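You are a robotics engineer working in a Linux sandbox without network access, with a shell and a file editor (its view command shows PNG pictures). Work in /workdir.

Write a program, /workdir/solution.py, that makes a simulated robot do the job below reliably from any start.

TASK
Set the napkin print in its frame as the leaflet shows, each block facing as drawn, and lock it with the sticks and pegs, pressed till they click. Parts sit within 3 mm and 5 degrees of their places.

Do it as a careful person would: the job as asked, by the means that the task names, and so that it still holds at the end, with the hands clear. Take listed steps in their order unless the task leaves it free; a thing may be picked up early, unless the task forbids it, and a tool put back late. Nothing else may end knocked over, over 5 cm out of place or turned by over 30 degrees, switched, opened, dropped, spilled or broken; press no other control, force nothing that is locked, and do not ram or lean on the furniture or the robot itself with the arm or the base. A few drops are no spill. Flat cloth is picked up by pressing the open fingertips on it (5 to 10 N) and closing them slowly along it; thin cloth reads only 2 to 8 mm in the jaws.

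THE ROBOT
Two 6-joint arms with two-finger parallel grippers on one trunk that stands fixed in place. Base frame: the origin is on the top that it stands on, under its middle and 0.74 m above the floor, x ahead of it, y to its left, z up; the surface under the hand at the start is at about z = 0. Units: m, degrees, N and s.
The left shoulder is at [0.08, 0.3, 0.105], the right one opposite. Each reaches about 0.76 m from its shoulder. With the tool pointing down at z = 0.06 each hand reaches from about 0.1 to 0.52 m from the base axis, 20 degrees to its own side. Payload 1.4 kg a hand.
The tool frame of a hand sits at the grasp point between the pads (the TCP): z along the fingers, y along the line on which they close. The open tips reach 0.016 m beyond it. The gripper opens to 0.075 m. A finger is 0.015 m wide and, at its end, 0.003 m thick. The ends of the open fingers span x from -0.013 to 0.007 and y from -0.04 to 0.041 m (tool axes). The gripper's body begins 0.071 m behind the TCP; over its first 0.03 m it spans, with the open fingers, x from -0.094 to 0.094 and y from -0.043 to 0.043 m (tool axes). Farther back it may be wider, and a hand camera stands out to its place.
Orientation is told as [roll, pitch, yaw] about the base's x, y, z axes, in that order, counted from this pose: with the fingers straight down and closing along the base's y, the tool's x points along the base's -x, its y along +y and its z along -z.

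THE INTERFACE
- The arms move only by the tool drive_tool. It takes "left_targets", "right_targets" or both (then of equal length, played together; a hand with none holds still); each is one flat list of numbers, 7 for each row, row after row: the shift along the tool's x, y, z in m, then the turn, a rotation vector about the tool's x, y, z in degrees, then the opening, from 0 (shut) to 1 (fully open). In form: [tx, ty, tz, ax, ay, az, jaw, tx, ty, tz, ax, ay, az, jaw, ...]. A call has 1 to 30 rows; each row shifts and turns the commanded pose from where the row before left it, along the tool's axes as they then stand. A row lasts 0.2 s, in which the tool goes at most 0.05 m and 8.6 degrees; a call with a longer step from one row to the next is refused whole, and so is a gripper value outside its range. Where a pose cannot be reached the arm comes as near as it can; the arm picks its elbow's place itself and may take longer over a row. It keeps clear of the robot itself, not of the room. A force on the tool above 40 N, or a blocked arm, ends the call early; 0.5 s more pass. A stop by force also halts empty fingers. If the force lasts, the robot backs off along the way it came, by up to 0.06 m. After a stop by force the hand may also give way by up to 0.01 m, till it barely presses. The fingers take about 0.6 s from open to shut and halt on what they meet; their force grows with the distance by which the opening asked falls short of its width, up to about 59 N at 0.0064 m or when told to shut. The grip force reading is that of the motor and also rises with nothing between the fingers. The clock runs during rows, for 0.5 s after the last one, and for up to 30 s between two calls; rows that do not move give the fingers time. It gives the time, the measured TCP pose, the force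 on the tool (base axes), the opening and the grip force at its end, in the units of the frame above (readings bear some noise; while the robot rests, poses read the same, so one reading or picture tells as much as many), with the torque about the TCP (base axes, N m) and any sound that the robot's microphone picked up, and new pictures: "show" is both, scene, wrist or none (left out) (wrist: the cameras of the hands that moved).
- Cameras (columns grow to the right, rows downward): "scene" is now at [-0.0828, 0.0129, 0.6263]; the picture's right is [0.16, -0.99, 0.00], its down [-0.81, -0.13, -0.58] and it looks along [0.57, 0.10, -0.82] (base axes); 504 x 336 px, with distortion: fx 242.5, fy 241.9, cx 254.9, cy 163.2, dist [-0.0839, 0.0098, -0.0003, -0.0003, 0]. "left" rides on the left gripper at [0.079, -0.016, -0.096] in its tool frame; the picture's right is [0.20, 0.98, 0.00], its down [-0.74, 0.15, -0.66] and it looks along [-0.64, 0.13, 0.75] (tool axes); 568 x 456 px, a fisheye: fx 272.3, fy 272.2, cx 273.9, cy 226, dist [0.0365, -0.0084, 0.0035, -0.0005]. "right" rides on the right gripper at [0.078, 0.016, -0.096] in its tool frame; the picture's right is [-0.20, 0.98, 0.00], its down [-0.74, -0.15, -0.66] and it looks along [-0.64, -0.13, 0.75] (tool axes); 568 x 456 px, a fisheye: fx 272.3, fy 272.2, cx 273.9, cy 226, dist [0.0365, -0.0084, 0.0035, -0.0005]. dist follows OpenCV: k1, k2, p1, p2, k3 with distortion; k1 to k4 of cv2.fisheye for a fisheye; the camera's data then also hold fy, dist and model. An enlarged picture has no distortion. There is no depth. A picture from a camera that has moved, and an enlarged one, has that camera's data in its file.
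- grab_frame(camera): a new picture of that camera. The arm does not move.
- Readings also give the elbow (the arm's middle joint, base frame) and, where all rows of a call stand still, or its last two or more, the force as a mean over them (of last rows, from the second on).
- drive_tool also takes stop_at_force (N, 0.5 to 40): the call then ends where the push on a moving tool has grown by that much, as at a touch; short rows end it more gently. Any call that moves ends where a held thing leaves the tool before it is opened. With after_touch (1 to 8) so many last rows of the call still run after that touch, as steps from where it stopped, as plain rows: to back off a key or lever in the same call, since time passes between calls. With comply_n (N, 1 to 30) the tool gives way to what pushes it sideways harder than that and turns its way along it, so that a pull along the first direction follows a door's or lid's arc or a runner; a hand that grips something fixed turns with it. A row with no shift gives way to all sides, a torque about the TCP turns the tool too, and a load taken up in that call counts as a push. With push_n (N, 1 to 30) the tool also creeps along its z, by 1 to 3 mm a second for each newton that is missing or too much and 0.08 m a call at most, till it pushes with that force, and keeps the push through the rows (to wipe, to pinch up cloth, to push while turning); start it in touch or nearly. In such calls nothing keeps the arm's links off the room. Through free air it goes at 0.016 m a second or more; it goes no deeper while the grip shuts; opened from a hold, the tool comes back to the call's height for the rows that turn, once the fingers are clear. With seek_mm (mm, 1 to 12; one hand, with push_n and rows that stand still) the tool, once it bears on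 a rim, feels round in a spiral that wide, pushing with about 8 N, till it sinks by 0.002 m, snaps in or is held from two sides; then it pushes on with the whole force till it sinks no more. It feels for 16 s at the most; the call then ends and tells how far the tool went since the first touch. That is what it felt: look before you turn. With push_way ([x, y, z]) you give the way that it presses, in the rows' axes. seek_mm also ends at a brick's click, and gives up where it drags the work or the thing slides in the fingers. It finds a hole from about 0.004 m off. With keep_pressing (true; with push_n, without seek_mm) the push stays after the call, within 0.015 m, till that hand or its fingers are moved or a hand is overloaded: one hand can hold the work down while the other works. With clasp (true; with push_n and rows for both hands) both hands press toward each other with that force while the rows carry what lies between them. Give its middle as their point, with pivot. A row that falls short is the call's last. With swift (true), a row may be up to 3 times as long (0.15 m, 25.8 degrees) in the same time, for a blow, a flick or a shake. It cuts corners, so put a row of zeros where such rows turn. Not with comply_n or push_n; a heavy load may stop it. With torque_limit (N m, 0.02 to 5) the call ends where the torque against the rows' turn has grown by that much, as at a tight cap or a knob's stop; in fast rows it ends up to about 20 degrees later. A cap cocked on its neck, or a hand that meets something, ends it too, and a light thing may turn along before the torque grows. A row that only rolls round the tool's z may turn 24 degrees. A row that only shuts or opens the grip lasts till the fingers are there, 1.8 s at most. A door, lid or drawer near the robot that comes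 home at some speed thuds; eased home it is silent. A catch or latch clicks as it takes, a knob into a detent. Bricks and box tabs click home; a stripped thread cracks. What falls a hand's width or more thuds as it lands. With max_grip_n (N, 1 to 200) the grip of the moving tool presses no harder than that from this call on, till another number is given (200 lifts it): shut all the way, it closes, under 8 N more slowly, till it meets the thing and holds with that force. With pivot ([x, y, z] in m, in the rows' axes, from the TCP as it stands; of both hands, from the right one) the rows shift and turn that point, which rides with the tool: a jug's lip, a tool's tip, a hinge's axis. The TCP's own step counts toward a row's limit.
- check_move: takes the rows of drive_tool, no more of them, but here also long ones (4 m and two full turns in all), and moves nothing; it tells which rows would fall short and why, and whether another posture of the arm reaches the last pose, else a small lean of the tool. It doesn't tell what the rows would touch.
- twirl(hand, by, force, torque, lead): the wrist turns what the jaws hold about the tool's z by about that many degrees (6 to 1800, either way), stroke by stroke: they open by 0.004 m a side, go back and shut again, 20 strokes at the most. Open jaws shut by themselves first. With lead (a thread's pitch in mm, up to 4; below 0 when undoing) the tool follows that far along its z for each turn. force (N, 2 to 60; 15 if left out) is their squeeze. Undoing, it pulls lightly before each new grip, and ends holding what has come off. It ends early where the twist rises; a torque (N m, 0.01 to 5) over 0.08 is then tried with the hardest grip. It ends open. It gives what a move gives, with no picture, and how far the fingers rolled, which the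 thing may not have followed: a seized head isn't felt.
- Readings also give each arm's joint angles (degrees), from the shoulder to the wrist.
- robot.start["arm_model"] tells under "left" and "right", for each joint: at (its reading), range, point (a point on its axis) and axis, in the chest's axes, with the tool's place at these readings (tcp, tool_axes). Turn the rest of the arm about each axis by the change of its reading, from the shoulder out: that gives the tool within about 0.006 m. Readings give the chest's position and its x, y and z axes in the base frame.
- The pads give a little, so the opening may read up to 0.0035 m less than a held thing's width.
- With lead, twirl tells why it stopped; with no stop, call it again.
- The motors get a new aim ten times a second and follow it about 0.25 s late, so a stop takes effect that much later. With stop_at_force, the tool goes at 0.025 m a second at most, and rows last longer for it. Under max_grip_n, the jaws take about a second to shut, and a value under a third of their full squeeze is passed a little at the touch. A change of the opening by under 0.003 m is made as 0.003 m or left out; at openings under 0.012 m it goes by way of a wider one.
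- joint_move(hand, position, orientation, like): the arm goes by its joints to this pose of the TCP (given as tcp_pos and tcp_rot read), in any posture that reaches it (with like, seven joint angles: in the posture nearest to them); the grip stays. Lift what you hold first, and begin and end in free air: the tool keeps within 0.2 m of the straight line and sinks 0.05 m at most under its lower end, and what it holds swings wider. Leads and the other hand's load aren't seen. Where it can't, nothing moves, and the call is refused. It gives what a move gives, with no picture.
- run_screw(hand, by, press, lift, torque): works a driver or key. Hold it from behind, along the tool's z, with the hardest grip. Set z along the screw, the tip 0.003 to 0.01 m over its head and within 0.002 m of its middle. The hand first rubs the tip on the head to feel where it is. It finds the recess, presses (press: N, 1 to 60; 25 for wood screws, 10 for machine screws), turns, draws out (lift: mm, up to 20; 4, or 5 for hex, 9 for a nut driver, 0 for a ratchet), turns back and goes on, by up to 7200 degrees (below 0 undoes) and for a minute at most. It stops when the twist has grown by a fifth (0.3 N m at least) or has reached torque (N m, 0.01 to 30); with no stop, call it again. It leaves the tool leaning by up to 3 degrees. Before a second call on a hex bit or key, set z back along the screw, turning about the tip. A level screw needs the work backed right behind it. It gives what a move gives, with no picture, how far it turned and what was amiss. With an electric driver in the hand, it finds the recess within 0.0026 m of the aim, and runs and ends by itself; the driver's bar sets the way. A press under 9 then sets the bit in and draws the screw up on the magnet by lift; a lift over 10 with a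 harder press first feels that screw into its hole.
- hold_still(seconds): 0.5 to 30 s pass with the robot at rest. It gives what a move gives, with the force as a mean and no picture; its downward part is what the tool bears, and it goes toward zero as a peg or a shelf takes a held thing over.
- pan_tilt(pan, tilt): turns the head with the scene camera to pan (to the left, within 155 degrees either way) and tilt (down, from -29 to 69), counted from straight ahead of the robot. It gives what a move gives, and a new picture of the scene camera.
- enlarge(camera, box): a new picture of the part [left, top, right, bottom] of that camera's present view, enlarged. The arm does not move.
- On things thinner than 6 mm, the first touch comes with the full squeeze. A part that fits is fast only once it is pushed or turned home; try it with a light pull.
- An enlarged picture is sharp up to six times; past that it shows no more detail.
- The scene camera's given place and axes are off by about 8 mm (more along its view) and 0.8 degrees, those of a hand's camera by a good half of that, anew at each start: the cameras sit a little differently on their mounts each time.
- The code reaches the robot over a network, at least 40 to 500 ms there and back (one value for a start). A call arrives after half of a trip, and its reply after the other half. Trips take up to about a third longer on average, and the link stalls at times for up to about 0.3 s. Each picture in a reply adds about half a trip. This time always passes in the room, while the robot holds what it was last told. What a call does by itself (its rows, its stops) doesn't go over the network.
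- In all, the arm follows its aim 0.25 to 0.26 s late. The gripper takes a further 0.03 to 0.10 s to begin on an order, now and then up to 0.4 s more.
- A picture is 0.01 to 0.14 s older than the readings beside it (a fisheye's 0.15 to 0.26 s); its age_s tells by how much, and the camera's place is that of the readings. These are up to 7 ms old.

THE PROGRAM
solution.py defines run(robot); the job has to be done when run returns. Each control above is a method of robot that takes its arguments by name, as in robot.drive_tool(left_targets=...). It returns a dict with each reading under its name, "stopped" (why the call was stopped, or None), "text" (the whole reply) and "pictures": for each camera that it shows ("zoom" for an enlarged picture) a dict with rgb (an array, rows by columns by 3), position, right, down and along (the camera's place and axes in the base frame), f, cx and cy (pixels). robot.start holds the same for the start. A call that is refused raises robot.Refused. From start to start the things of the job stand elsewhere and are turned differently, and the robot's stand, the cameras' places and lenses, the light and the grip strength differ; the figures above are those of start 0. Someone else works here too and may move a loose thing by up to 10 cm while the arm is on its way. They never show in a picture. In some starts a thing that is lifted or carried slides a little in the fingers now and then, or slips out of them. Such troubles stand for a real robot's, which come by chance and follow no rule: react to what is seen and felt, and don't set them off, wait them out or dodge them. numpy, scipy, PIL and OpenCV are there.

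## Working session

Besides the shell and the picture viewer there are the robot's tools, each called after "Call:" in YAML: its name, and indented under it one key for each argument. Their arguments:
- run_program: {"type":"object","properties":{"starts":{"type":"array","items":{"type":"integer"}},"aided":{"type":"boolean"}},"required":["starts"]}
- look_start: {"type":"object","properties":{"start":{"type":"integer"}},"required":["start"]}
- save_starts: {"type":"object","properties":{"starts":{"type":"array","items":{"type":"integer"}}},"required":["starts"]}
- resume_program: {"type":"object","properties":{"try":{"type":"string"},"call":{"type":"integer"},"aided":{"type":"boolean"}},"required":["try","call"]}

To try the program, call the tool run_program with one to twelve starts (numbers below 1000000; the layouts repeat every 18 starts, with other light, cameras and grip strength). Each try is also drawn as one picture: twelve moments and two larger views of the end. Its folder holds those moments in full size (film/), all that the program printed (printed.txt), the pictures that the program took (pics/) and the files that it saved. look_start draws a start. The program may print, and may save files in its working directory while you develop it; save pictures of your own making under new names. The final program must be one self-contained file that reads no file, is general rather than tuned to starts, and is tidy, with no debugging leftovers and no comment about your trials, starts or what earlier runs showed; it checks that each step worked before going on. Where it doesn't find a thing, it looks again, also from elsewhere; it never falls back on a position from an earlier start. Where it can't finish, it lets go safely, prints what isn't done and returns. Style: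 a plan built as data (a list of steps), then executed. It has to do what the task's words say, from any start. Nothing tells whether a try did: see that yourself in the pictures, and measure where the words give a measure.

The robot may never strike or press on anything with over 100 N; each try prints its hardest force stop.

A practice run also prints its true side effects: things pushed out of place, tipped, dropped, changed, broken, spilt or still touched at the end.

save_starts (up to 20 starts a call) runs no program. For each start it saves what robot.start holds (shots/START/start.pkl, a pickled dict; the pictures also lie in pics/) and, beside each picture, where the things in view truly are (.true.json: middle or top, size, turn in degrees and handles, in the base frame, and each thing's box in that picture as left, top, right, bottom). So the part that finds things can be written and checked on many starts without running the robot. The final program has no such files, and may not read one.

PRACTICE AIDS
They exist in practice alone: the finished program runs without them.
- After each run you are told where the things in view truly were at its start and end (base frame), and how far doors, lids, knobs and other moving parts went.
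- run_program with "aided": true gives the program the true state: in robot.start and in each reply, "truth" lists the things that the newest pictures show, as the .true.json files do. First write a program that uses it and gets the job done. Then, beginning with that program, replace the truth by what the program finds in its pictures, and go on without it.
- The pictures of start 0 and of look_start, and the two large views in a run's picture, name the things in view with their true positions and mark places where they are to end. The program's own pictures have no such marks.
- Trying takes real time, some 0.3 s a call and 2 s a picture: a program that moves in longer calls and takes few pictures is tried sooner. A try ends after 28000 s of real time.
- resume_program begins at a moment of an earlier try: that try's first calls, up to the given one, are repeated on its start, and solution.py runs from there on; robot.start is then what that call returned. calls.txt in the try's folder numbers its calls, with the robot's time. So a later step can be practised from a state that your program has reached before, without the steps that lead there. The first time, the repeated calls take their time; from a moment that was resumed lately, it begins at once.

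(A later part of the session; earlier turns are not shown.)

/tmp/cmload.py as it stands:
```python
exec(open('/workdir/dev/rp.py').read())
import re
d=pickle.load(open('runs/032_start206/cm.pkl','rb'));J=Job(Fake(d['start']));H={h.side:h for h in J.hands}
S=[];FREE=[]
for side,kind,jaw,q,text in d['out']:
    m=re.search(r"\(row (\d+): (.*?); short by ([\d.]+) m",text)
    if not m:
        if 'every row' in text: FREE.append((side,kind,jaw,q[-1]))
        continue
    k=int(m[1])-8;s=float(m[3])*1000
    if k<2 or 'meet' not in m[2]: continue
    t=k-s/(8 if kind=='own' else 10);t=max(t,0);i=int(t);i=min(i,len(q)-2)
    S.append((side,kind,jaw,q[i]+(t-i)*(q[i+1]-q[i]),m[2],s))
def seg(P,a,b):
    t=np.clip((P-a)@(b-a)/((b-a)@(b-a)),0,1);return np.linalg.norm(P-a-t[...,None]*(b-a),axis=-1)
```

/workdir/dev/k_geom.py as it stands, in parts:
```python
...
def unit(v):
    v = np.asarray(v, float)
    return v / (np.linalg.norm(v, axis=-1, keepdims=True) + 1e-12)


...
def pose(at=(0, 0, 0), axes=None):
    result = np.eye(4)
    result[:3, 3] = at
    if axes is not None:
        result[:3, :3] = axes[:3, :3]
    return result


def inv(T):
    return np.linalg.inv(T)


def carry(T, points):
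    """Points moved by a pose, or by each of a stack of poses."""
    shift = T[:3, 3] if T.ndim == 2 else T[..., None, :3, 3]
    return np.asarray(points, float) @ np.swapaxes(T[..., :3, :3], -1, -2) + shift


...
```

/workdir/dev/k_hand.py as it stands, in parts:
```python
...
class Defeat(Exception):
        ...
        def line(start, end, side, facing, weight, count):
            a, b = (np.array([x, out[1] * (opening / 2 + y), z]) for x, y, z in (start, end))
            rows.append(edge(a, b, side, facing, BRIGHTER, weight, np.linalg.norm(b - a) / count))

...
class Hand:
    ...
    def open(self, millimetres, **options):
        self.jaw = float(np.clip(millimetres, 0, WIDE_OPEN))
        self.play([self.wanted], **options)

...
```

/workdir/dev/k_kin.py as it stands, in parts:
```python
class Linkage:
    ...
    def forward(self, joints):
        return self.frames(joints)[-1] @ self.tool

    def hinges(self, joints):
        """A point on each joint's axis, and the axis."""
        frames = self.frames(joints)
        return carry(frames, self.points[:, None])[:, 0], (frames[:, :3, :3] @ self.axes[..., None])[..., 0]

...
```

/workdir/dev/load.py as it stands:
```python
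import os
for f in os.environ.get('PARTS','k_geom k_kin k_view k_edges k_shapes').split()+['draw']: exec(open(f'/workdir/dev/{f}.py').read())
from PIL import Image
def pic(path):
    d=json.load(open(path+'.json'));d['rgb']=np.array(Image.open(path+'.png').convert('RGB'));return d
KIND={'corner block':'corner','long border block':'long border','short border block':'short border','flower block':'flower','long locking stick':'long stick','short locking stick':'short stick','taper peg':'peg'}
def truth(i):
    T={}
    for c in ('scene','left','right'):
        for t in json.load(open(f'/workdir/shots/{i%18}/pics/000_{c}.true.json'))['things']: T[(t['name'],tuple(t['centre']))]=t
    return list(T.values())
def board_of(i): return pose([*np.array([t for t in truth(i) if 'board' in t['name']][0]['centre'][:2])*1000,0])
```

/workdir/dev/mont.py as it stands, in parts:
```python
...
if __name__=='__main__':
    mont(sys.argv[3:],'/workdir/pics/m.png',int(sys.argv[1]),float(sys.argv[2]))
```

```bash
cd /workdir; cat dev/k_shapes.py | sed -n 1,200p; cat dev/rp.py
```

```text
class Shape:
    """A rigid thing: the edges by which it is seen and the convex solids that it fills."""

    def __init__(self, rows, solids, colour=None, paint=None):
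        """`paint` holds points at which its `colour` shows."""
        self.rows, self.solids, self.colour, self.paint = np.vstack(rows), solids, colour, paint
        self.corners = np.vstack([solid.corners for solid in solids])
        self.half = np.abs(self.corners).max(0)
        self.skin = np.vstack([self.corners, np.unique(box_edges(-self.half, self.half)[:, POINT], axis=0)])

    def edges(self, eye):
        return self.rows

    def image(self, view, distance):
        """The form of a picture in which its edges show best."""
        return view.log


def leaf(start, end, width):
    start, end, t = np.array(start, float), np.array(end, float), np.arange(12) / 6
    across = unit(end - start)[::-1] * [1, -1]
    return start + np.outer(1 - np.abs(1 - t), end - start) + np.outer(width * np.sin(np.pi * t), across)


def bar(left, bottom, right, top):
    return np.array([(left, bottom), (right, bottom), (right, top), (left, top)], float)


def ring(centre, radius, contrast):
    ways = [turn(a * Z) @ X for a in range(0, 360, 24)]
    return [edge(centre + radius * u - 0.1 * np.cross(Z, u), centre + radius * u + 0.1 * np.cross(Z, u), u, [Z],
                 contrast) for u in ways]


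class Block(Shape):
    """A wooden printing block with a raised, inked pattern on its +z face."""

    def __init__(self, length, width, ink, contrast, pattern):
        half = np.array([length / 2 - 0.2, width / 2 - 0.2, 11.6])
        rows = [box_edges(-half, half - 1.2 * Z, 0.6, 2.5 if length < 50 else 3.5)]
        for outline in pattern:
            for a, b in zip(outline, np.roll(outline, -1, 0)):
                out = unit([b[1] - a[1], a[0] - b[0], 0])
                rows += [edge((*a, z), (*b, z), out, (Z, side), contrast) for z, side in ((11.6, -out), (10.4, out))]
        paint = [(*(point + outline.mean(0)) / 2, 11.6) for outline in pattern[1:] for point in outline]
        super().__init__(rows, [box(-half, half)], ink, np.array(paint))


def border_block(length):
    leaves = [leaf((x, -9.5), (x, 5.5), 4) for x in range(6 - length // 2, length // 2, 12)]
    return Block(length, 24, "blue", (1, 0.7, 0.1), [bar(1 - length / 2, 6.5, length / 2 - 1, 10.5)] + leaves)


def corner_block():
    angle_bar = np.array([(-10.5, -11), (-6.5, -11), (-6.5, 6.5), (11, 6.5), (11, 10.5), (-10.5, 10.5)])
    return Block(24, 24, "red", (0.3, 1, 0.7), [angle_bar, leaf((-5, 5), (9.2, -9.2), 5)])


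def flower_block():
    leaves = [leaf((x, side * 1.1), (x + 14, side * 17), 3.5) for x in (-36, -22, -8) for side in (1, -1)]
    ways = [(turn(a * Z) @ X)[:2] for a in range(36, 360, 72)]
    petals = [leaf((28.2, 0) + 3.5 * u, (28.2, 0) + 16.1 * u, 4.75) for u in ways]
    return Block(96, 48, "green", (1, 0.5, 0.5), [bar(-42.2, -1, 13, 1)] + leaves + petals)


def stick(length):
    half = np.array([length / 2, 5, 9])
    outline = box_edges(-half, half, 1, 2.5, ((-1, 0.6, 0.6), (-0.6, 1, 0.3)))
    return Shape([outline], [box(-half, half)], "brown", np.outer(np.linspace(-0.48, 0.48, 20), length * X))


class Peg(Shape):
    """A turned brass peg; its pilot points along -z."""

    PROFILE = ((-23.5, 2.8), (-22.2, 3.8), (-16.6, 3.8), (-16.5, 5.3), (-2.5, 5.9), (10.5, 5.9), (10.6, 10.3),
               (21.3, 10.3), (23.5, 6.5))
    GOLD = (0.0, 0.0, 1.0)

    def __init__(self):
        ways = [turn(a * Z) @ X for a in range(0, 360, 30)]
        parts = (self.PROFILE[:3], self.PROFILE[3:6], self.PROFILE[6:])
        solids = [Solid([r * u + z * Z for z, r in part for u in ways]) for part in parts]
        super().__init__([np.zeros((0, WEIGHT + 1))], solids, "gold", np.array(list(itertools.product((-2, 2), (-2, 2), range(-20, 21, 4)))))
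        self.skin = np.array([np.interp(z, *np.transpose(self.PROFILE)) * u + z * Z for z in np.linspace(-23.5, 23.5, 22) for u in ways])

    def image(self, view, distance):
        """How little yellow each pixel is, with the brass's highlights painted over."""
        yellow = view.log[..., 1] - view.log[..., 2]
        yellow = np.minimum(yellow, np.percentile(yellow[::4, ::4][view.valid[::4, ::4] > 0], 15) + 0.8)
        return -cv2.morphologyEx(yellow, cv2.MORPH_CLOSE, disc(round(2.2 * view.focal[0] / distance)))[..., None] * np.float32(self.GOLD)

    def edges(self, eye):
        rows, bearing, distance = [], heading(eye), math.hypot(*eye[:2])
        for (z0, r0), (z1, r1) in zip(self.PROFILE, self.PROFILE[1:]):
            if z1 - z0 > 3:
                limb = math.degrees(math.acos(np.clip((r0 + (r1 - r0) * (eye[2] - z0) / (z1 - z0)) / distance, -1, 1)))
                for u in turn(np.outer([bearing - limb, bearing + limb], Z)) @ X:
                    rows.append(edge(r0 * u + z0 * Z, r1 * u + z1 * Z, u, (), self.GOLD, 1, 1.6))
        for (z, r), way, arc in ((self.PROFILE[0], -1, 3), (self.PROFILE[6], -1, 7), (self.PROFILE[7], 1, 7)):
            side = bearing + (180 if way * (eye[2] - z) > 0 else 0)
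            for a in np.linspace(-75, 75, 2 * arc + 1):
                if r < 4 or abs(a) > 40 or (way > 0 and abs(eye[2] - z) > 0.3 * distance):
                    u = turn((side + a) * Z) @ X
                    point, along = r * u + z * Z, 0.1 * np.cross(Z, u)
                    rows.append(edge(point - along, point + along, way * Z, (), self.GOLD))
        if abs(eye[2]) <= 0.3 * distance:
            across = 5 * turn((bearing + 90) * Z) @ X
            rows.append(edge(23.5 * Z - across, 23.5 * Z + across, Z, (), self.GOLD, 1, 1.6))
        return np.vstack(rows)


PEG_LYING, PILOT = pose(8 * Z, turn(80 * Y)), 7.0

# The frame's axes: x away from the robot, y to the left, z up from its underside.
FRAME_INNER, FRAME_OUTER, FLOOR, RIM = np.array([61.5, 85.5]), np.array([71.5, 95.5]), 9.9, 19.0
HOLES = np.array([(-51.8, 13.0, FLOOR), (13.0, -75.8, FLOOR)])


def frame_shape():
    rows, solids = [], [box((*-FRAME_OUTER, 0), (*FRAME_OUTER, FLOOR))]
    for hole in HOLES:
        rows += ring(hole, 4.5, BRIGHTER)
    for out in (X, -X, Y, -Y):
        along = np.abs(np.cross(Z, out))

        def line(half, z):
            middle, arm = out * (half @ np.abs(out[:2])) + z * Z, along * (half @ along[:2] - 1)
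            return middle - arm, middle + arm

        for ends, side, facing, contrast, weight in (
                (line(FRAME_INNER + 0.1, RIM), out, -out, BRIGHTER, 1), (line(FRAME_INNER, FLOOR - 0.2), -out, -out, BRIGHTER, 1),
                (line(FRAME_OUTER - 0.2, RIM), -out, out, BRIGHTER, 1), (line(FRAME_OUTER, 0), out, out, BRIGHTER, 0.4),
                (line(FRAME_INNER, RIM), out, out, ANY, 0.15), (line(FRAME_OUTER, RIM), out, -out, ANY, 0.25)):
            rows.append(edge(*ends, side, [facing], contrast, weight, 4))
        inner = FRAME_INNER * np.abs(out[:2]) + FRAME_OUTER * along[:2]
        solids.append(Solid([p for half in (inner, FRAME_OUTER) for z in (FLOOR, RIM) for p in line(half + along[:2], z)]))
    return Shape(rows, solids)


# The board's axes: as the frame's, from the middle of its underside. It carries a rack for the pegs.
BOARD_HALF, BOARD_TOP = np.array([135.0, 400.0]), 9.0
RACK_LOW, RACK_HIGH = np.array([45.0, -370, BOARD_TOP]), np.array([85.0, -270, 21])
RACK_HOLES = np.array([(65.0, -295, 21), (65.0, -345, 21)])
FRAME_ON_BOARD = pose((-35, 0, BOARD_TOP))


def board_shape():
    felt = bar(*(4 - BOARD_HALF), *(BOARD_HALF - 4))
    rows = [edge((*a, BOARD_TOP), (*b, BOARD_TOP), (b[1] - a[1], a[0] - b[0], 0), [Z], (1, 0.6, 0.1), 1, 6)
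            for a, b in zip(felt, np.roll(felt, -1, 0))]
    outer = bar(*-BOARD_HALF, *BOARD_HALF)
    for a, b in zip(outer, np.roll(outer, -1, 0)):
        out = (b[1] - a[1], a[0] - b[0], 0)
        rows += [edge((*a, z), (*b, z), out, [out], contrast, 0.4, 6) for z, contrast in ((BOARD_TOP, DARKER), (0, BRIGHTER))]
    rows += [box_edges(RACK_LOW, RACK_HIGH, 0.6, 4)] + ring(RACK_HOLES[0], 4.7, BRIGHTER) + ring(RACK_HOLES[1], 4.7, BRIGHTER)
    return Shape(rows, [box((*-BOARD_HALF, 0), (*BOARD_HALF, BOARD_TOP)), box(RACK_LOW, RACK_HIGH)])


def post(x, y, radius, height):
    return Solid([radius * turn(a * Z) @ X + (x, y, z) for a in range(0, 360, 45) for z in (0, height)])


def leaflet_shape():
    """The leaflet leans back; its axes start at the middle of its foot."""
    ends, up = [210 * Y, -210 * Y], np.array([190.0, 0, 265])
    rows = [edge(*ends, X, (), (0, 0.3, 1), 1, 6)] + [edge(end, end + 0.15 * up, -end, (), (0, 0.3, 1), 1, 4) for end in ends]
    return Shape(rows, [Solid([end + corner for end in ends for corner in (0 * X, up - 25 * X, up * X)])])


class Group(Shape):
    """Several shapes at fixed poses, seen as one."""

    def __init__(self, members):
        self.members = members
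        self.solids = [solid.moved(T) for shape, T in members for solid in shape.solids]

    def edges(self, eye):
        rows = [shape.edges(carry(inv(T), eye)).copy() for shape, T in self.members]
        for own, (_, T) in zip(rows, self.members):
            own[:, POINT] = carry(T, own[:, POINT])
            for columns in (ALONG, SIDE, FACE_A, FACE_B):
                own[:, columns] = own[:, columns] @ T[:3, :3].T
        return np.vstack(rows)


SHAPES = {"corner": corner_block(), "short border": border_block(48), "long border": border_block(96),
          "flower": flower_block(), "short stick": stick(95), "long stick": stick(170), "peg": Peg()}
FRAME, BOARD, LEAFLET = frame_shape(), board_shape(), leaflet_shape()


ROBOT_STAND = [post(0, 0, 48, 700), post(60, 300, 40, 130), post(60, -300, 40, 130)]
DRESS_FORM = post(285, 470, 200, 800)  # In the board's axes: it stands beyond the far left corner.
"""offline replay: J=state(run,call); g=seen(J,run,picname,width)"""
import os,pickle,json,glob
os.environ['PARTS']='k_geom k_kin k_view k_edges k_shapes k_hand k_world k_find k_plan k_steps k_job'
exec(open('/workdir/dev/load.py').read())
np.set_printoptions(suppress=True,precision=1,linewidth=170)
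class Fake:
    class Refused(Exception): pass
    def __init__(s,start): s.start=start;s.next=None
    def grab_frame(s,camera): return {'pictures':{camera:s.next}}
    def check_move(s,**k): return {'text':''}
def state(run,call):
    d=pickle.load(open(f'/workdir/runs/{run}/s{call:04d}.pkl','rb'));J=Job(Fake(d['link']))
    W=J.world=World(d['board']);W.robot=[Solid(c) for c in d['robot']];W.leaflet=Solid(d['leaflet'])
    W.parts=[Part(**{**p,'step':None if p['step'] is None else PLAN[p['step']]}) for _,p in d['parts']];J.busy=None if d['busy'] is None else J.hands[d['busy']]
    W.head=d.get('head')
    for h,x in zip(J.hands,d['hands']):
        h.nominal=h.mount;h.calibration.state,h.calibration.cover=x.pop('state'),x.pop('cover');h.__dict__.update(x)
    return J
def seen(J,path,width):
    p=pic(path);h=J.hands['right' in os.path.basename(path)];q=h.linkage.inverse(View(p).pose@inv(h.nominal))
    h.calibration.moved(q-h.joints);h.joints=q;h.width=width;J.robot.next=p
    return J.world.glance(h)
def show(W,g,name,k=2):
    im=cv2.resize(g.view.rgb,None,fx=k,fy=k,interpolation=cv2.INTER_CUBIC);back=inv(g.camera)
    items=[(s,T,(0,255,0),W.screens(g,landmarks=False)) for s,T in W.landmarks()]+[(p.shape,p.pose,(0,255,255),W.screens(g,[p])) for p in W.parts]
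    for shape,T,col,sc in items:
        rows,_=visible_edges(g.view,shape,back@T,sc)
        for u in g.view.pixels(carry(back@T,rows[:,POINT])): cv2.circle(im,tuple(np.rint(((u+.5)*k-.5)*16).astype(int)),12,col,-1,cv2.LINE_AA,4)
    cv2.imwrite(name,im[...,::-1])
```

```bash
cd /workdir; cat > /tmp/a2.py <<'E'
exec(open('/tmp/cmload.py').read())
import collections
print(collections.Counter((k,w) for _,k,_,_,w,_ in S))
L=H['left'].linkage;print(L.points.round(),L.wrist,L.links,L.shoulder,L.low,L.high)
rows=[]
for side,kind,jaw,q,why,s in S:
    if kind!='own' or side!='left': continue
    T=L.forward(q);pts,ax=L.hinges(q);u=unit((pts[1]-L.base)*[1,1,0]);F=pose(L.base,np.column_stack([u,np.cross(Z,u),Z]));P=inv(F)@T
    rows.append((q[5],q[4],jaw,q[1],q[2],q[3],*P[:3,3],*carry(P,(-94,0,-60)),*carry(P,L.wrist),q[0],s))
rows=np.array(rows);rows=rows[np.argsort(rows[:,0])]
np.set_printoptions(precision=0,linewidth=200,threshold=100000)
print('q6 q5 jaw q2 q3 q4 | tcp | fingerbase | wrist | q1 short');print(rows[::2].round())
E
python /tmp/a2.py
```

```text
Counter({('own', "the arm would meet the robot's body"): 500, ('cross', "the arm would meet the robot's body"): 113, ('cross', 'the arm would meet the other arm'): 4})
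[[ 60. 300.  64.]
 [ 80. 300. 105.]
 [194. 299. 343.]
 [445. 297. 366.]
 [484. 297. 291.]
 [443. 297. 256.]] [ -44.1    0.  -166.3] [114.3+238.j  251.2 +22.9j  -1.3 -74.1j] (20.000942381124744+104.90000000000002j) [-148.  -88.    2.  -88.    2. -118.] [173. 118. 175.  88. 178. 118.]
q6 q5 jaw q2 q3 q4 | tcp | fingerbase | wrist | q1 short
[[-114.   68.   36.   -9.  133.   79.  137.  -25.   48.  137.  -82.  143.  187.    0.  210.   50.   10.]
 [-112.   63.   36.   -8.  138.   81.   99.  -38.   40.  117.  -89.  138.  171.    0.  191.  -12.    9.]
 [-110.   84.    0.  -41.  143.   67.  158.   24.   75.  114.  -57.  137.  112.    0.  239.   72.    7.]
 [-107.   91.    0.  -27.  149.   58.  150.   44.   20.  122.  -46.   79.  138.    0.  186.   34.    3.]
 [-105.   50.   75.  -48.  147.   69.  134.  -75.   79.   89. -105.  176.   91.    0.  228.    6.    8.]
 [-104.  113.    0.  -23.  147.   61.  146.  105.   50.  126.   -3.   72.  149.    0.  187.  101.    3.]
 [-101.   61.    0.  -58.  164.   47.  165.  -44.   26.  106.  -95.  106.   83.    0.  171.   18.   10.]
 [-100.   50.   36.   -4.  142.   74.   96.  -74.   29.  138. -106.  127.  171.    0.  165.   -2.    8.]
 [ -98.   85.    0.    4.  133.   79.  115.   28.   29.  144.  -59.   93.  207.    0.  171.   65.    5.]
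 [ -96.  115.   75.   17.  138.   75.   98.  111.   27.  103.    1.   43.  197.    0.  114.   10.    3.]
 [ -95.  126.   75.  -28.  156.   56.  119.  134.   53.  111.   23.   47.  121.    0.  162.   69.   10.]
 [ -94.   91.    0.  -24.  144.   67.  128.   47.   36.  129.  -48.   95.  147.    0.  201.   67.    7.]
 [ -92.   86.   36.  -28.  147.   60.  147.   32.   29.  143.  -57.   96.  142.    0.  198.   58.    5.]
 [ -85.   91.   75.  -31.  150.   60.  130.   47.   26.  136.  -48.   84.  129.    0.  191.   19.    9.]
 [ -85.  106.    0.   -6.  137.   81.   99.   88.   66.  123.  -19.   89.  179.    0.  191.   45.    3.]
 [ -84.   89.    0.  -38.  144.   66.  135.   41.   61.  137.  -51.  123.  119.    0.  227.  -10.    4.]
 [ -82.   78.   75.  -44.  151.   58.  146.    8.   41.  139.  -70.  120.  107.    0.  208.   -8.    9.]
 [ -80.   53.    0.  -17.  141.   78.   86.  -65.   59.  140. -103.  149.  152.    0.  204.   43.    3.]
 [ -79.  125.   36.   -7.  140.   77.  109.  131.   88.  123.   21.   77.  171.    0.  182.   16.    9.]
 [ -78.   94.   36.  -33.  147.   64.  127.   54.   46.  144.  -41.  100.  129.    0.  209.   -9.    9.]
 [ -76.   90.    0.  -31.  151.   58.  126.   43.   21.  146.  -48.   81.  129.    0.  187.   36.    4.]
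 [ -74.  112.   75.  -17.  141.   75.  100.  102.   75.  132.   -5.   87.  157.    0.  202.   60.    6.]
 [ -73.   69.    0.  -36.  148.   60.  140.  -21.   42.  154.  -83.  134.  126.    0.  212.  -30.    5.]
 [ -71.   75.    0.   -2.  136.   76.   95.   -1.   37.  162.  -72.   91.  193.    0.  178.   27.    6.]
 [ -69.   63.   36.  -48.  150.   58.  143.  -38.   59.  142.  -89.  158.  100.    0.  221.  -10.    3.]
 [ -67.   94.   36.  -23.  145.   64.  114.   53.   35.  156.  -38.   85.  148.    0.  195.   48.    5.]
 [ -65.  107.   75.  -74.  161.   56.  126.   86.   61.  138.  -13.  111.   52.    0.  190.   35.    8.]
 [ -64.  121.   75.    4.  130.   70.  159.  119.   72.  201.   16.   63.  227.    1.  177.   95.    6.]
 [ -64.   60.    0.  -39.  151.   58.  124.  -50.   35.  149.  -92.  136.  115.    0.  200.   23.    5.]
 [ -63.   75.   36.   -3.  139.   70.   93.   -6.   21.  167.  -70.   74.  186.    0.  165.   16.    4.]
 [ -59.   72.    0.  -31.  142.   66.  122.  -14.   52.  167.  -73.  136.  138.    0.  223.  -36.   10.]
 [ -57.   86.   75.  -30.  148.   47.  171.   26.   29.  204.  -49.  106.  152.    0.  198.   79.    4.]
 [ -55.   96.   36.    1.  137.   76.   83.   54.   45.  156.  -29.   57.  194.    0.  165.   58.   10.]
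 [ -53.   90.   36.  -15.  137.   73.  105.   35.   57.  176.  -39.  101.  173.    0.  211.    8.    6.]
 [ -52.  113.   75.  -69.  165.   44.  141.   97.   53.  168.    5.  111.   71.    0.  177.   75.   10.]
 [ -51.   88.    0.  -34.  142.   61.  141.   28.   63.  187.  -43.  136.  137.    0.  233.   74.    7.]
 [ -51.  113.    0.    5.  136.   73.   98.   97.   55.  162.    6.   43.  200.    0.  154.   63.    9.]
 [ -50.  102.   75.   10.  134.   68.  114.   69.   23.  187.  -14.   28.  220.    1.  140.   74.    4.]
 [ -50.  102.    0.  -23.  150.   57.  108.   67.   23.  171.  -15.   64.  144.    0.  177.   15.    6.]
 [ -46.   89.    0.  -28.  137.   73.  111.   30.   76.  178.  -36.  135.  146.    0.  242.   71.   10.]
 [ -44.  101.   36.  -32.  149.   57.  119.   62.   38.  182.  -13.   92.  135.    0.  198.   32.    5.]
 [ -41.   95.    0.  -44.  143.   64.  128.   44.   81.  178.  -23.  154.  110.    0.  246.   67.    6.]
 [ -41.   56.   75.   -7.  133.   72.  123.  -69.   65.  215.  -86.  125.  200.    0.  202.   -5.    4.]
 [ -41.  111.   75.  -33.  145.   64.  111.   86.   69.  179.    7.  109.  133.    0.  217.   64.   11.]
 [ -39.   90.   36.  -25.  143.   64.  109.   27.   41.  184.  -32.   99.  150.    0.  206.   18.    7.]
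 [ -39.  110.    0.  -42.  145.   63.  117.   82.   84.  179.    7.  138.  113.    0.  235.   31.    6.]
 [ -37.   89.   75.  -20.  134.   66.  145.   24.   68.  220.  -31.  130.  179.    0.  235.   88.   10.]
 [ -36.   59.   36.   18.  131.   75.   91.  -62.   37.  201.  -79.   40.  226.    1.  122.  -49.    5.]
 [ -36.   93.   75.  -10.  131.   67.  147.   36.   61.  230.  -23.  106.  205.    1.  219.   95.    6.]
 [ -35.   87.   36.  -31.  135.   76.   99.   16.   88.  176.  -34.  150.  135.    0.  255.  -12.   11.]
 [ -33.   78.   36.   -5.  136.   69.  103.  -11.   38.  201.  -49.   76.  196.    0.  182.   23.    7.]
 [ -32.   39.   36.  -21.  145.   42.  175. -114.   65.  233.  -99.  159.  180.    0.  194.   -9.    8.]
 [ -32.   72.   75.   11.  134.   70.   94.  -30.   24.  201.  -58.   38.  219.    1.  139.  -41.   10.]
 [ -31.   76.   36.   -5.  134.   70.  110.  -17.   43.  209.  -50.   82.  201.    0.  188.   -4.    6.]
 [ -30.   90.   75.  -30.  135.   76.   97.   24.   90.  180.  -24.  148.  138.    0.  255.   81.    3.]
 [ -29.   87.   36.  -36.  151.   38.  189.   13.   38.  233.  -29.  131.  146.    0.  204.   53.    4.]
 [ -28.   49.   36.   11.  131.   67.  128.  -92.   40.  237.  -86.   63.  232.    1.  142.   40.    5.]
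 [ -26.   90.   36.   -4.  137.   74.   79.   20.   49.  181.  -22.   64.  189.    0.  179.    9.    8.]
 [ -25.  107.    0.  -15.  143.   59.  118.   66.   35.  207.   11.   71.  175.    0.  183.  -11.    6.]
 [ -24.   65.    0.  -31.  140.   48.  190.  -53.   82.  240.  -62.  181.  163.    0.  243.  -39.    4.]
 [ -23.  110.   75.   -7.  142.   67.   82.   73.   43.  179.   18.   51.  177.    0.  167.   59.    5.]
 [ -22.  114.   36.  -23.  144.   53.  138.   83.   50.  221.   26.   99.  165.    0.  199.    3.    8.]
 [ -22.   59.    0.    4.  129.   79.  103.  -72.   74.  214.  -71.   86.  219.    1.  179.  -42.    5.]
 [ -21.   44.   36.  -24.  144.   40.  183. -109.   71.  244.  -88.  163.  179.    0.  204.  -18.    4.]
 [ -20.  121.   75.  -31.  143.   62.  116.  100.   84.  201.   41.  129.  143.    0.  222.  101.    8.]
 [ -19.   85.   75.  -14.  135.   60.  153.    1.   48.  243.  -24.  110.  196.    0.  215.  -12.    8.]
 [ -17.   83.   75.  -15.  132.   72.  118.   -8.   70.  217.  -27.  118.  186.    0.  228.  -13.    5.]
 [ -16.   51.    0.  -18.  139.   48.  178.  -96.   66.  254.  -77.  145.  192.    0.  208.   27.    9.]
 [ -14.  111.    0.   -2.  133.   82.   75.   70.   86.  178.   28.   75.  194.    0.  188.   77.    6.]
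 [ -13.   69.   75.   -8.  136.   53.  166.  -49.   30.  258.  -48.   93.  211.    1.  189.  -33.    4.]
 [ -12.   62.   75.   21.  131.   72.   93.  -69.   31.  202.  -58.   11.  231.    1.  108.  -73.   11.]
 [ -12.  120.   36.  -47.  163.   24.  177.   92.   41.  221.   45.  133.  121.    0.  175.   31.    7.]
 [ -10.   90.    0.  -12.  131.   70.  128.   10.   67.  229.   -7.  112.  197.    0.  224.   76.    7.]
 [ -10.   87.    0.   -8.  136.   54.  161.   -2.   23.  256.  -14.   80.  210.    1.  187.   41.    8.]
 [  -9.   75.    0.   -7.  136.   54.  161.  -37.   26.  257.  -35.   83.  213.    1.  186.  -20.    4.]
 [  -8.   78.    0.    2.  130.   77.   98.  -29.   61.  209.  -28.   69.  216.    1.  183.   -0.    5.]
 [  -7.  103.   36.  -15.  132.   76.  103.   43.   83.  207.   19.  117.  182.    0.  230.   60.    7.]
 [  -6.   86.    0.  -30.  137.   52.  185.   -8.   79.  251.  -12.  169.  166.    0.  250.   17.    8.]
 [  -5.   62.    0.  -24.  137.   63.  132.  -74.   80.  222.  -53.  142.  166.    0.  231.    7.    6.]
 [  -5.   88.   75.  -19.  133.   67.  137.   -2.   71.  231.   -7.  131.  182.    0.  237.    7.    8.]
 [  -4.   85.    0.  -17.  134.   59.  160.  -10.   57.  250.  -11.  123.  193.    0.  226.   37.    7.]
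 [  -3.   66.    0.  -14.  140.   50.  161.  -66.   36.  251.  -45.   99.  194.    0.  191.  -33.    5.]
 [  -1.  132.    0.   -1.  134.   64.  137.  112.   69.  239.   71.   83.  215.    1.  174.   39.    8.]
 [  -1.  113.    0.  -11.  139.   48.  173.   67.   32.  262.   42.   94.  204.    1.  188.   73.    8.]
 [   0.   55.    0.   13.  135.   67.  100.  -95.   41.  205.  -60.   26.  215.    1.  126.  -79.    9.]
 [   0.   84.    0.  -28.  134.   72.  111.  -18.   87.  203.  -10.  148.  151.    0.  253.   42.    7.]
 [   2.   56.   75.  -27.  146.   62.  100.  -93.   64.  193.  -57.  113.  143.    0.  202.   35.    7.]
 [   3.   64.    0.  -33.  145.   65.   96.  -75.   67.  187.  -44.  124.  131.    0.  218.  -77.    9.]
 [   4.   69.   36.  -14.  144.   68.   72.  -63.   46.  178.  -35.   69.  159.    0.  180.  -47.    7.]
 [   4.   87.   75.  -20.  134.   81.   76.  -12.   88.  182.   -2.  122.  160.    0.  237.   43.    4.]
 [   5.  112.   75.  -11.  131.   74.  113.   58.   82.  218.   44.  116.  193.    0.  223.   -7.    6.]
 [   6.   79.   36.  -28.  140.   74.   77.  -36.   70.  176.  -15.  116.  139.    0.  226.   39.    4.]
 [   7.   85.    0.  -11.  140.   61.  113.  -20.   28.  215.   -2.   70.  185.    0.  184.  -16.   10.]
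 [   8.   92.    0.  -19.  136.   71.  104.   -1.   65.  205.   10.  112.  171.    0.  224.  -27.    7.]
 [   8.  102.    0.  -21.  133.   70.  124.   30.   81.  219.   30.  140.  173.    0.  244.   82.    7.]
 [   9.   98.    0.  -17.  136.   64.  131.   16.   55.  226.   23.  112.  182.    0.  219.   74.    3.]
 [  10.   94.   75.  -16.  141.   52.  150.    4.   24.  239.   17.   89.  185.    0.  192.   69.    5.]
 [  11.   84.   36.    8.  133.   73.   91.  -26.   40.  200.   -2.   38.  217.    1.  154.   39.    6.]
 [  11.   79.   75.  -48.  147.   50.  161.  -40.   80.  211.  -10.  175.  113.    0.  240.    7.    5.]
 [  12.   52.    0.    7.  138.   74.   85. -108.   72.  179.  -56.   43.  197.    0.  144.    7.    9.]
 [  12.   87.    0.  -21.  144.   55.  128.  -18.   26.  218.    6.   88.  165.    0.  193.   61.    8.]
 [  13.   52.   36.   -9.  144.   69.   73. -110.   69.  170.  -56.   63.  163.    0.  166.  -55.    3.]
 [  13.   88.    0.  -41.  144.   70.   88.  -16.   66.  170.    8.  137.  108.    0.  236.   31.    8.]
 [  14.   85.   36.  -41.  142.   72.   88.  -26.   75.  171.    3.  144.  109.    0.  244.  -15.   11.]
 [  15.   69.   75.  -51.  152.   59.  107.  -69.   59.  174.  -25.  136.   92.    0.  215.  -43.    6.]
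 [  15.   90.   36.  -29.  144.   64.   98.  -12.   45.  189.   13.  106.  140.    0.  212.  -20.   10.]
 [  16.   90.    0.  -34.  146.   53.  146.  -10.   47.  217.   15.  129.  142.    0.  218.    3.    9.]
 [  16.   92.    0.  -25.  143.   65.  100.   -7.   46.  192.   18.  103.  149.    0.  210.   57.    3.]
 [  19.  110.    0.  -65.  164.   36.  169.   44.   45.  184.   52.  155.   84.    0.  187.  -10.    6.]
 [  19.   75.    0.  -67.  162.   36.  173.  -57.   64.  193.  -12.  164.   82.    0.  198.   -2.    5.]
 [  20.   96.   36.  -25.  140.   70.   94.    1.   60.  187.   28.  115.  150.    0.  223.   52.    5.]
 [  21.   83.   36.  -63.  160.   38.  171.  -36.   54.  196.    4.  155.   88.    0.  200.  -11.    6.]
 [  23.  100.   75.  -27.  140.   76.   69.   12.   68.  165.   38.  118.  137.    0.  225.   36.    5.]
 [  25.   50.    0.  -57.  171.   32.  122. -121.   27.  180.  -52.   93.   89.    0.  145.   32.    3.]
 [  27.   66.   75.  -44.  155.   54.  105.  -86.   44.  176.  -22.  102.  106.    0.  193.  -20.    7.]
 [  29.  113.   36.  -28.  142.   63.  119.   45.   56.  197.   64.  133.  149.    0.  220.   79.    6.]
 [  32.  109.   75.   -3.  144.   68.   59.   33.   25.  164.   61.   51.  171.    0.  152.   17.    3.]
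 [  34.  110.   75.  -19.  139.   81.   55.   35.   73.  155.   63.  114.  149.    0.  213.   50.    8.]
 [  35.   95.   36.  -60.  151.   58.  131.  -12.   65.  165.   37.  159.   77.    0.  227.   76.    3.]
 [  35.   86.    0.  -20.  133.   77.   99.  -38.   84.  185.   21.  125.  165.    0.  239.  -28.    9.]
 [  36.   79.    0.   -9.  138.   63.  125.  -56.   39.  209.   10.   72.  192.    0.  187.   49.    8.]
 [  37.  115.   75.  -18.  138.   72.   97.   46.   62.  186.   72.  123.  164.    0.  213.   87.   10.]
 [  37.  120.   75.  -11.  139.   76.   77.   61.   64.  177.   80.  108.  171.    0.  194.   73.    9.]
 [  39.  102.   36.  -31.  150.   60.   97.    7.   21.  169.   53.   93.  129.    0.  190.   43.    8.]
 [  39.  109.   75.  -45.  154.   57.  108.   29.   25.  161.   65.  116.  103.    0.  195.   60.    7.]
 [  40.  103.   36.  -37.  150.   60.  105.    9.   29.  168.   55.  108.  118.    0.  200.   73.    8.]
 [  41.   90.   36.  -19.  141.   59.  137.  -29.   35.  209.   32.   94.  173.    0.  201.   68.   11.]
 [  44.  105.   75.  -16.  141.   74.   76.   14.   48.  164.   61.   98.  160.    0.  198.   18.    4.]
 [  45.  115.    0.  -44.  142.   79.   68.   43.   81.  131.   78.  167.   92.    0.  246.   53.    8.]
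 [  47.   62.   36.  -27.  144.   71.   88. -107.   85.  154.  -18.   96.  135.    0.  210.    9.   10.]
 [  50.   72.   75.  -17.  144.   65.   99.  -84.   46.  166.    3.   66.  159.    0.  183.    5.    9.]
 [  50.  109.    0.  -26.  141.   74.   85.   21.   56.  158.   70.  125.  141.    0.  218.   27.    7.]
 [  51.   85.    0.    0.  126.   74.  149.  -48.   60.  223.   30.   90.  230.    1.  204.   66.    4.]
 [  51.  110.   75.   -7.  140.   76.   67.   24.   46.  157.   73.   89.  172.    0.  180.   34.    6.]
 [  55.   80.   75.    0.  129.   75.  129.  -64.   59.  197.   22.   78.  217.    1.  192.   38.    7.]
 [  57.  107.   36.  -35.  141.   66.  131.   15.   68.  170.   72.  156.  130.    0.  240.   86.    3.]
 [  61.   85.    0.   -6.  141.   69.   95.  -52.   30.  158.   35.   60.  179.    0.  171.  -16.    4.]
 [  61.   99.   75.  -28.  139.   70.  120.  -12.   62.  167.   60.  133.  146.    0.  232.   40.    8.]
 [  62.  111.   36.  -37.  144.   64.  127.   23.   55.  158.   79.  146.  123.    0.  226.   -9.    8.]
 [  63.   90.   36.  -30.  139.   71.  119.  -41.   69.  161.   44.  128.  140.    0.  234.  -32.    5.]
 [  65.   48.   75.  -52.  170.   35.  117. -141.   44.  157.  -37.   51.   90.    0.  139.  -21.    6.]
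 [  66.   68.   36.  -38.  155.   56.  107. -100.   39.  143.    2.   66.  111.    0.  179.  -45.   10.]
 [  67.   57.   36.  -13.  146.   70.   91. -124.   70.  126.  -19.   59.  152.    0.  172.  -86.    9.]
 [  67.   73.   75.    6.  139.   75.   83.  -88.   41.  131.   13.   42.  191.    0.  143.  -53.    8.]
 [  68.  102.    0.  -11.  135.   76.  105.   -6.   52.  165.   67.  111.  181.    0.  206.  -16.    8.]
 [  69.   95.    0.  -22.  143.   65.  120.  -26.   34.  160.   56.   97.  154.    0.  200.  -36.   10.]
 [  70.  108.    0.  -28.  139.   71.  122.   13.   60.  157.   78.  144.  144.    0.  231.   45.   10.]
 [  71.   53.   75.  -14.  148.   67.   95. -132.   69.  121.  -25.   54.  146.    0.  166.  -66.   10.]
 [  72.  119.   36.  -27.  147.   62.  121.   45.   31.  153.   94.  126.  140.    0.  195.   85.    8.]
 [  77.  136.   36.  -58.  152.   64.  117.   89.   77.   97.  110.  185.   73.    0.  218.  108.   10.]
 [  79.   69.   75.   19.  132.   75.  116. -100.   26.  145.    8.   29.  223.    1.  116.  -67.    8.]
 [  79.   95.   36.  -60.  164.   46.  159.  -28.   20.  139.   59.   88.   81.    0.  171.  -35.    8.]
 [  81.  135.   36.  -43.  144.   79.   84.   87.   89.  100.  110.  196.   93.    0.  237.  102.    8.]
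 [  82.   77.    0.  -28.  151.   59.  121.  -79.   29.  134.   25.   67.  131.    0.  181.  -42.    7.]
 [  84.   63.   36.  -14.  145.   60.  135. -114.   47.  146.   -4.   56.  165.    0.  172.   41.    8.]
 [  85.  123.   75.  -32.  138.   80.  105.   55.   83.  123.  100.  184.  126.    0.  245.   49.    6.]
 [  86.   87.    0.  -36.  146.   65.  135.  -52.   54.  136.   44.  110.  124.    0.  218.  -21.    8.]
 [  88.   97.   36.  -20.  142.   70.  116.  -23.   35.  134.   63.  103.  153.    0.  201.   30.    5.]
 [  92.   75.   36.  -27.  143.   68.  133.  -85.   64.  132.   21.   98.  141.    0.  213.  -50.    5.]
 [  92.  136.    0.  -30.  147.   70.  106.   90.   55.  117.  112.  164.  124.    0.  201.   56.   10.]
 [  96.   71.   36.  -28.  150.   50.  167.  -95.   42.  154.   13.   67.  145.    0.  184.   55.    7.]
 [  96.   77.   75.  -29.  153.   57.  131.  -80.   24.  122.   24.   61.  128.    0.  176.  -30.    9.]
 [ 100.  109.   36.  -43.  149.   62.  150.   13.   50.  116.   81.  132.  108.    0.  216.    7.    6.]
 [ 102.  109.   75.  -30.  139.   77.  122.   15.   66.  112.   81.  155.  131.    0.  237.  -18.   10.]
 [ 104.   92.   75.  -30.  151.   53.  168.  -36.   22.  139.   53.   82.  138.    0.  187.   61.   11.]
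 [ 106.   98.   36.  -43.  149.   61.  160.  -20.   54.  119.   62.  118.  109.    0.  218.  -33.    8.]
 [ 108.   99.   36.  -59.  153.   57.  173.  -14.   74.  112.   64.  124.   79.    0.  217.   -9.    5.]
 [ 109.  116.   75.  -37.  152.   60.  142.   35.   26.  104.   89.  116.  114.    0.  192.   42.    9.]
 [ 111.  100.    0.   -9.  136.   80.  111.  -13.   41.  114.   64.  122.  175.    0.  200.  -15.    7.]
 [ 113.  112.    0.  -19.  140.   78.  111.   24.   45.  106.   82.  140.  152.    0.  210.  -23.    9.]]
```

```bash
cd /workdir; cat > /tmp/a3.py <<'E'
exec(open('/tmp/cmload.py').read())
from scipy.optimize import least_squares
D=[]
for side,kind,jaw,q,why,s in S:
    if kind!='own': continue
    L=H[side].linkage;T=L.forward(q);pts,_=L.hinges(q);u=unit((pts[1]-L.base)*[1,1,0]);F=inv(pose(L.base,np.column_stack([u,np.cross(Z,u),Z])))
    D.append((F@T,carry(F,pts),jaw,1 if side=='left' else -1,q))
T,PT,JAW,SG,Q=[np.array(x) for x in zip(*D)];N=len(T)
def segs(P,a,b):
    a,b=a[:,None],b[:,None];t=np.clip(((P-a)*(b-a)).sum(-1)/((b-a)**2).sum(-1),0,1);return np.linalg.norm(P-a-t[...,None]*(b-a),axis=-1)
def w(G): return np.einsum('nij,nkj->nki',T[:,:3,:3],G)+T[:,None,:3,3]
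O=np.zeros((N,3))
cam=w(np.stack([np.full(N,79.),-16*SG,np.full(N,-96.)],1)[:,None])
dc=segs(cam,PT[:,1],PT[:,2])[:,0];db=segs(cam,O,O+105*Z)[:,0]
def grid(z,xs,ys): return w(np.array([[(x,y,z) for x in xs for y in ys]]*N,float))
fb=grid(-55,np.linspace(-94,0,5),(-40,0,40));fb2=grid(-90,np.linspace(-94,0,5),(-40,0,40))
tip=w(np.stack([np.stack([0*JAW,s*JAW/2,17+0*JAW],1) for s in (1,-1)],1))
import matplotlib;matplotlib.use('Agg');import matplotlib.pyplot as plt
fig,ax=plt.subplots(2,3,figsize=(16,10));ax=ax.ravel()
dfb=np.minimum(segs(fb,O,O+105*Z).min(1),segs(fb2,O,O+105*Z).min(1));dt=segs(tip,O,O+105*Z).min(1)
ax[0].scatter(dc,dfb,c=dt,s=12);ax[0].set_xlabel('cam-upper');ax[0].set_ylabel('body-base')
ax[1].scatter(db,dfb,c=dt,s=12);ax[1].set_xlabel('cam-base')
ax[2].scatter(dt,dfb,c=dc,s=12);ax[2].set_xlabel('tip-base')
# camera in upper-arm coordinates
e=unit(PT[:,2]-PT[:,1]);n=np.cross(Y,e);r=cam[:,0]-PT[:,1]
ax[3].scatter((r*n).sum(1),r[:,1]*SG,c=(r*e).sum(1),s=12);ax[3].set_xlabel('cam normal');ax[3].set_ylabel('cam lateral');ax[3].axis('equal')
ax[4].scatter(Q[:,5]*SG,Q[:,2],c=Q[:,3],s=12)
ax[5].scatter(T[:,0,3],T[:,2,3],c=dc,s=12)
plt.savefig('pics/m.png',dpi=80)
E
python /tmp/a3.py; python - <<'E'
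import pickle
d=pickle.load(open('/workdir/runs/032_start206/cm.pkl','rb'))
for o in d['out'][:4]: print(o[4][:900]);print()
E
```

```text
left hand would fall short: row 17, 18, 19, 20, 21, 22, 23, 24, 25, 26, 27, 28 (row 17: the arm would meet the robot's body; short by 0.007 m and 0.0 degrees; no clear posture reaches the last pose from here)

left hand would fall short: row 14, 15, 16, 17, 18, 19, 20, 21, 22, 23, 24, 25, 26, 27, 28, 29 (row 14: the arm would meet the robot's body; short by 0.008 m and 0.0 degrees; no clear posture reaches the last pose from here)

left hand would fall short: row 21, 22, 23, 24, 25, 26, 27, 28, 29 (row 21: the arm would meet the robot's body; short by 0.005 m and 0.0 degrees; no clear posture reaches the last pose from here)

left hand would fall short: row 19, 20, 21, 22, 23, 24, 25, 26 (row 19: the arm would meet the robot's body; short by 0.008 m and 0.0 degrees; no clear posture reaches the last pose from here)
Traceback (most recent call last):
  File "/tmp/a3.py", line 18, in <module>
    import matplotlib;matplotlib.use('Agg');import matplotlib.pyplot as plt
    ^^^^^^^^^^^^^^^^^
ModuleNotFoundError: No module named 'matplotlib'
```

```bash
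cd /workdir; cat > dev/plot.py <<'E'
import numpy as np,cv2
def scatter(x,y,c=None,name='',size=(520,440)):
    x,y=np.asarray(x,float),np.asarray(y,float);im=np.full((size[1],size[0],3),255,np.uint8)
    lo=np.array([x.min(),y.min()]);hi=np.array([x.max(),y.max()]);m=35
    def P(a,b): return int(m+(a-lo[0])/(hi[0]-lo[0])*(size[0]-2*m)),int(size[1]-m-(b-lo[1])/(hi[1]-lo[1])*(size[1]-2*m))
    for k in (0,1):
        st=min((s for s in (.1,.2,.5,1,2,5,10,20,50,100) if (hi[k]-lo[k])/s<12),default=200)
        for v in np.arange(np.ceil(lo[k]/st)*st,hi[k],st):
            a,b=(P(v,lo[1]),P(v,hi[1])) if k==0 else (P(lo[0],v),P(hi[0],v));cv2.line(im,a,b,(225,225,225))
            cv2.putText(im,f'{v:g}',(a[0]-10,a[1]+16) if k==0 else (0,a[1]+4),0,.38,(0,0,0),1,cv2.LINE_AA)
    c=np.zeros(len(x)) if c is None else np.asarray(c,float);cc=cv2.applyColorMap(np.uint8(255*(c-c.min())/(np.ptp(c)+1e-9))[:,None],cv2.COLORMAP_TURBO)[:,0]
    for a,b,k in zip(x,y,cc): cv2.circle(im,P(a,b),3,k.tolist(),-1,cv2.LINE_AA)
    cv2.putText(im,f'{name} c:{c.min():.0f}..{c.max():.0f}',(40,18),0,.5,(0,0,0),1,cv2.LINE_AA);return im
def sheet(ims,cols,path='/workdir/pics/m.png'):
    while len(ims)%cols: ims=ims+[np.full_like(ims[0],255)]
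    cv2.imwrite(path,np.vstack([np.hstack(ims[i:i+cols]) for i in range(0,len(ims),cols)]))
E
python - <<'E'
s=open('/tmp/a3.py').read();s=s[:s.index('import matplotlib')]+'''
exec(open('/workdir/dev/plot.py').read())
dfb=np.minimum(segs(fb,O,O+105*Z).min(1),segs(fb2,O,O+105*Z).min(1));dt=segs(tip,O,O+105*Z).min(1)
e=unit(PT[:,2]-PT[:,1]);n=np.cross(Y,e);r=cam[:,0]-PT[:,1]
sheet([scatter(dc,dfb,dt,'cam-upper vs body-base'),scatter(db,dfb,dt,'cam-base vs body-base'),scatter(dt,dfb,dc,'tip-base vs body-base'),
 scatter((r*n).sum(1),r[:,1]*SG,(r*e).sum(1),'cam normal,lateral'),scatter(Q[:,5]*SG,Q[:,2],Q[:,3],'q6,q3,q4'),scatter(T[:,0,3],T[:,2,3],dc,'tcp r z')],3)
'''
open('/tmp/a3.py','w').write(s)
E
python /tmp/a3.py
```

```text
(no output)
```

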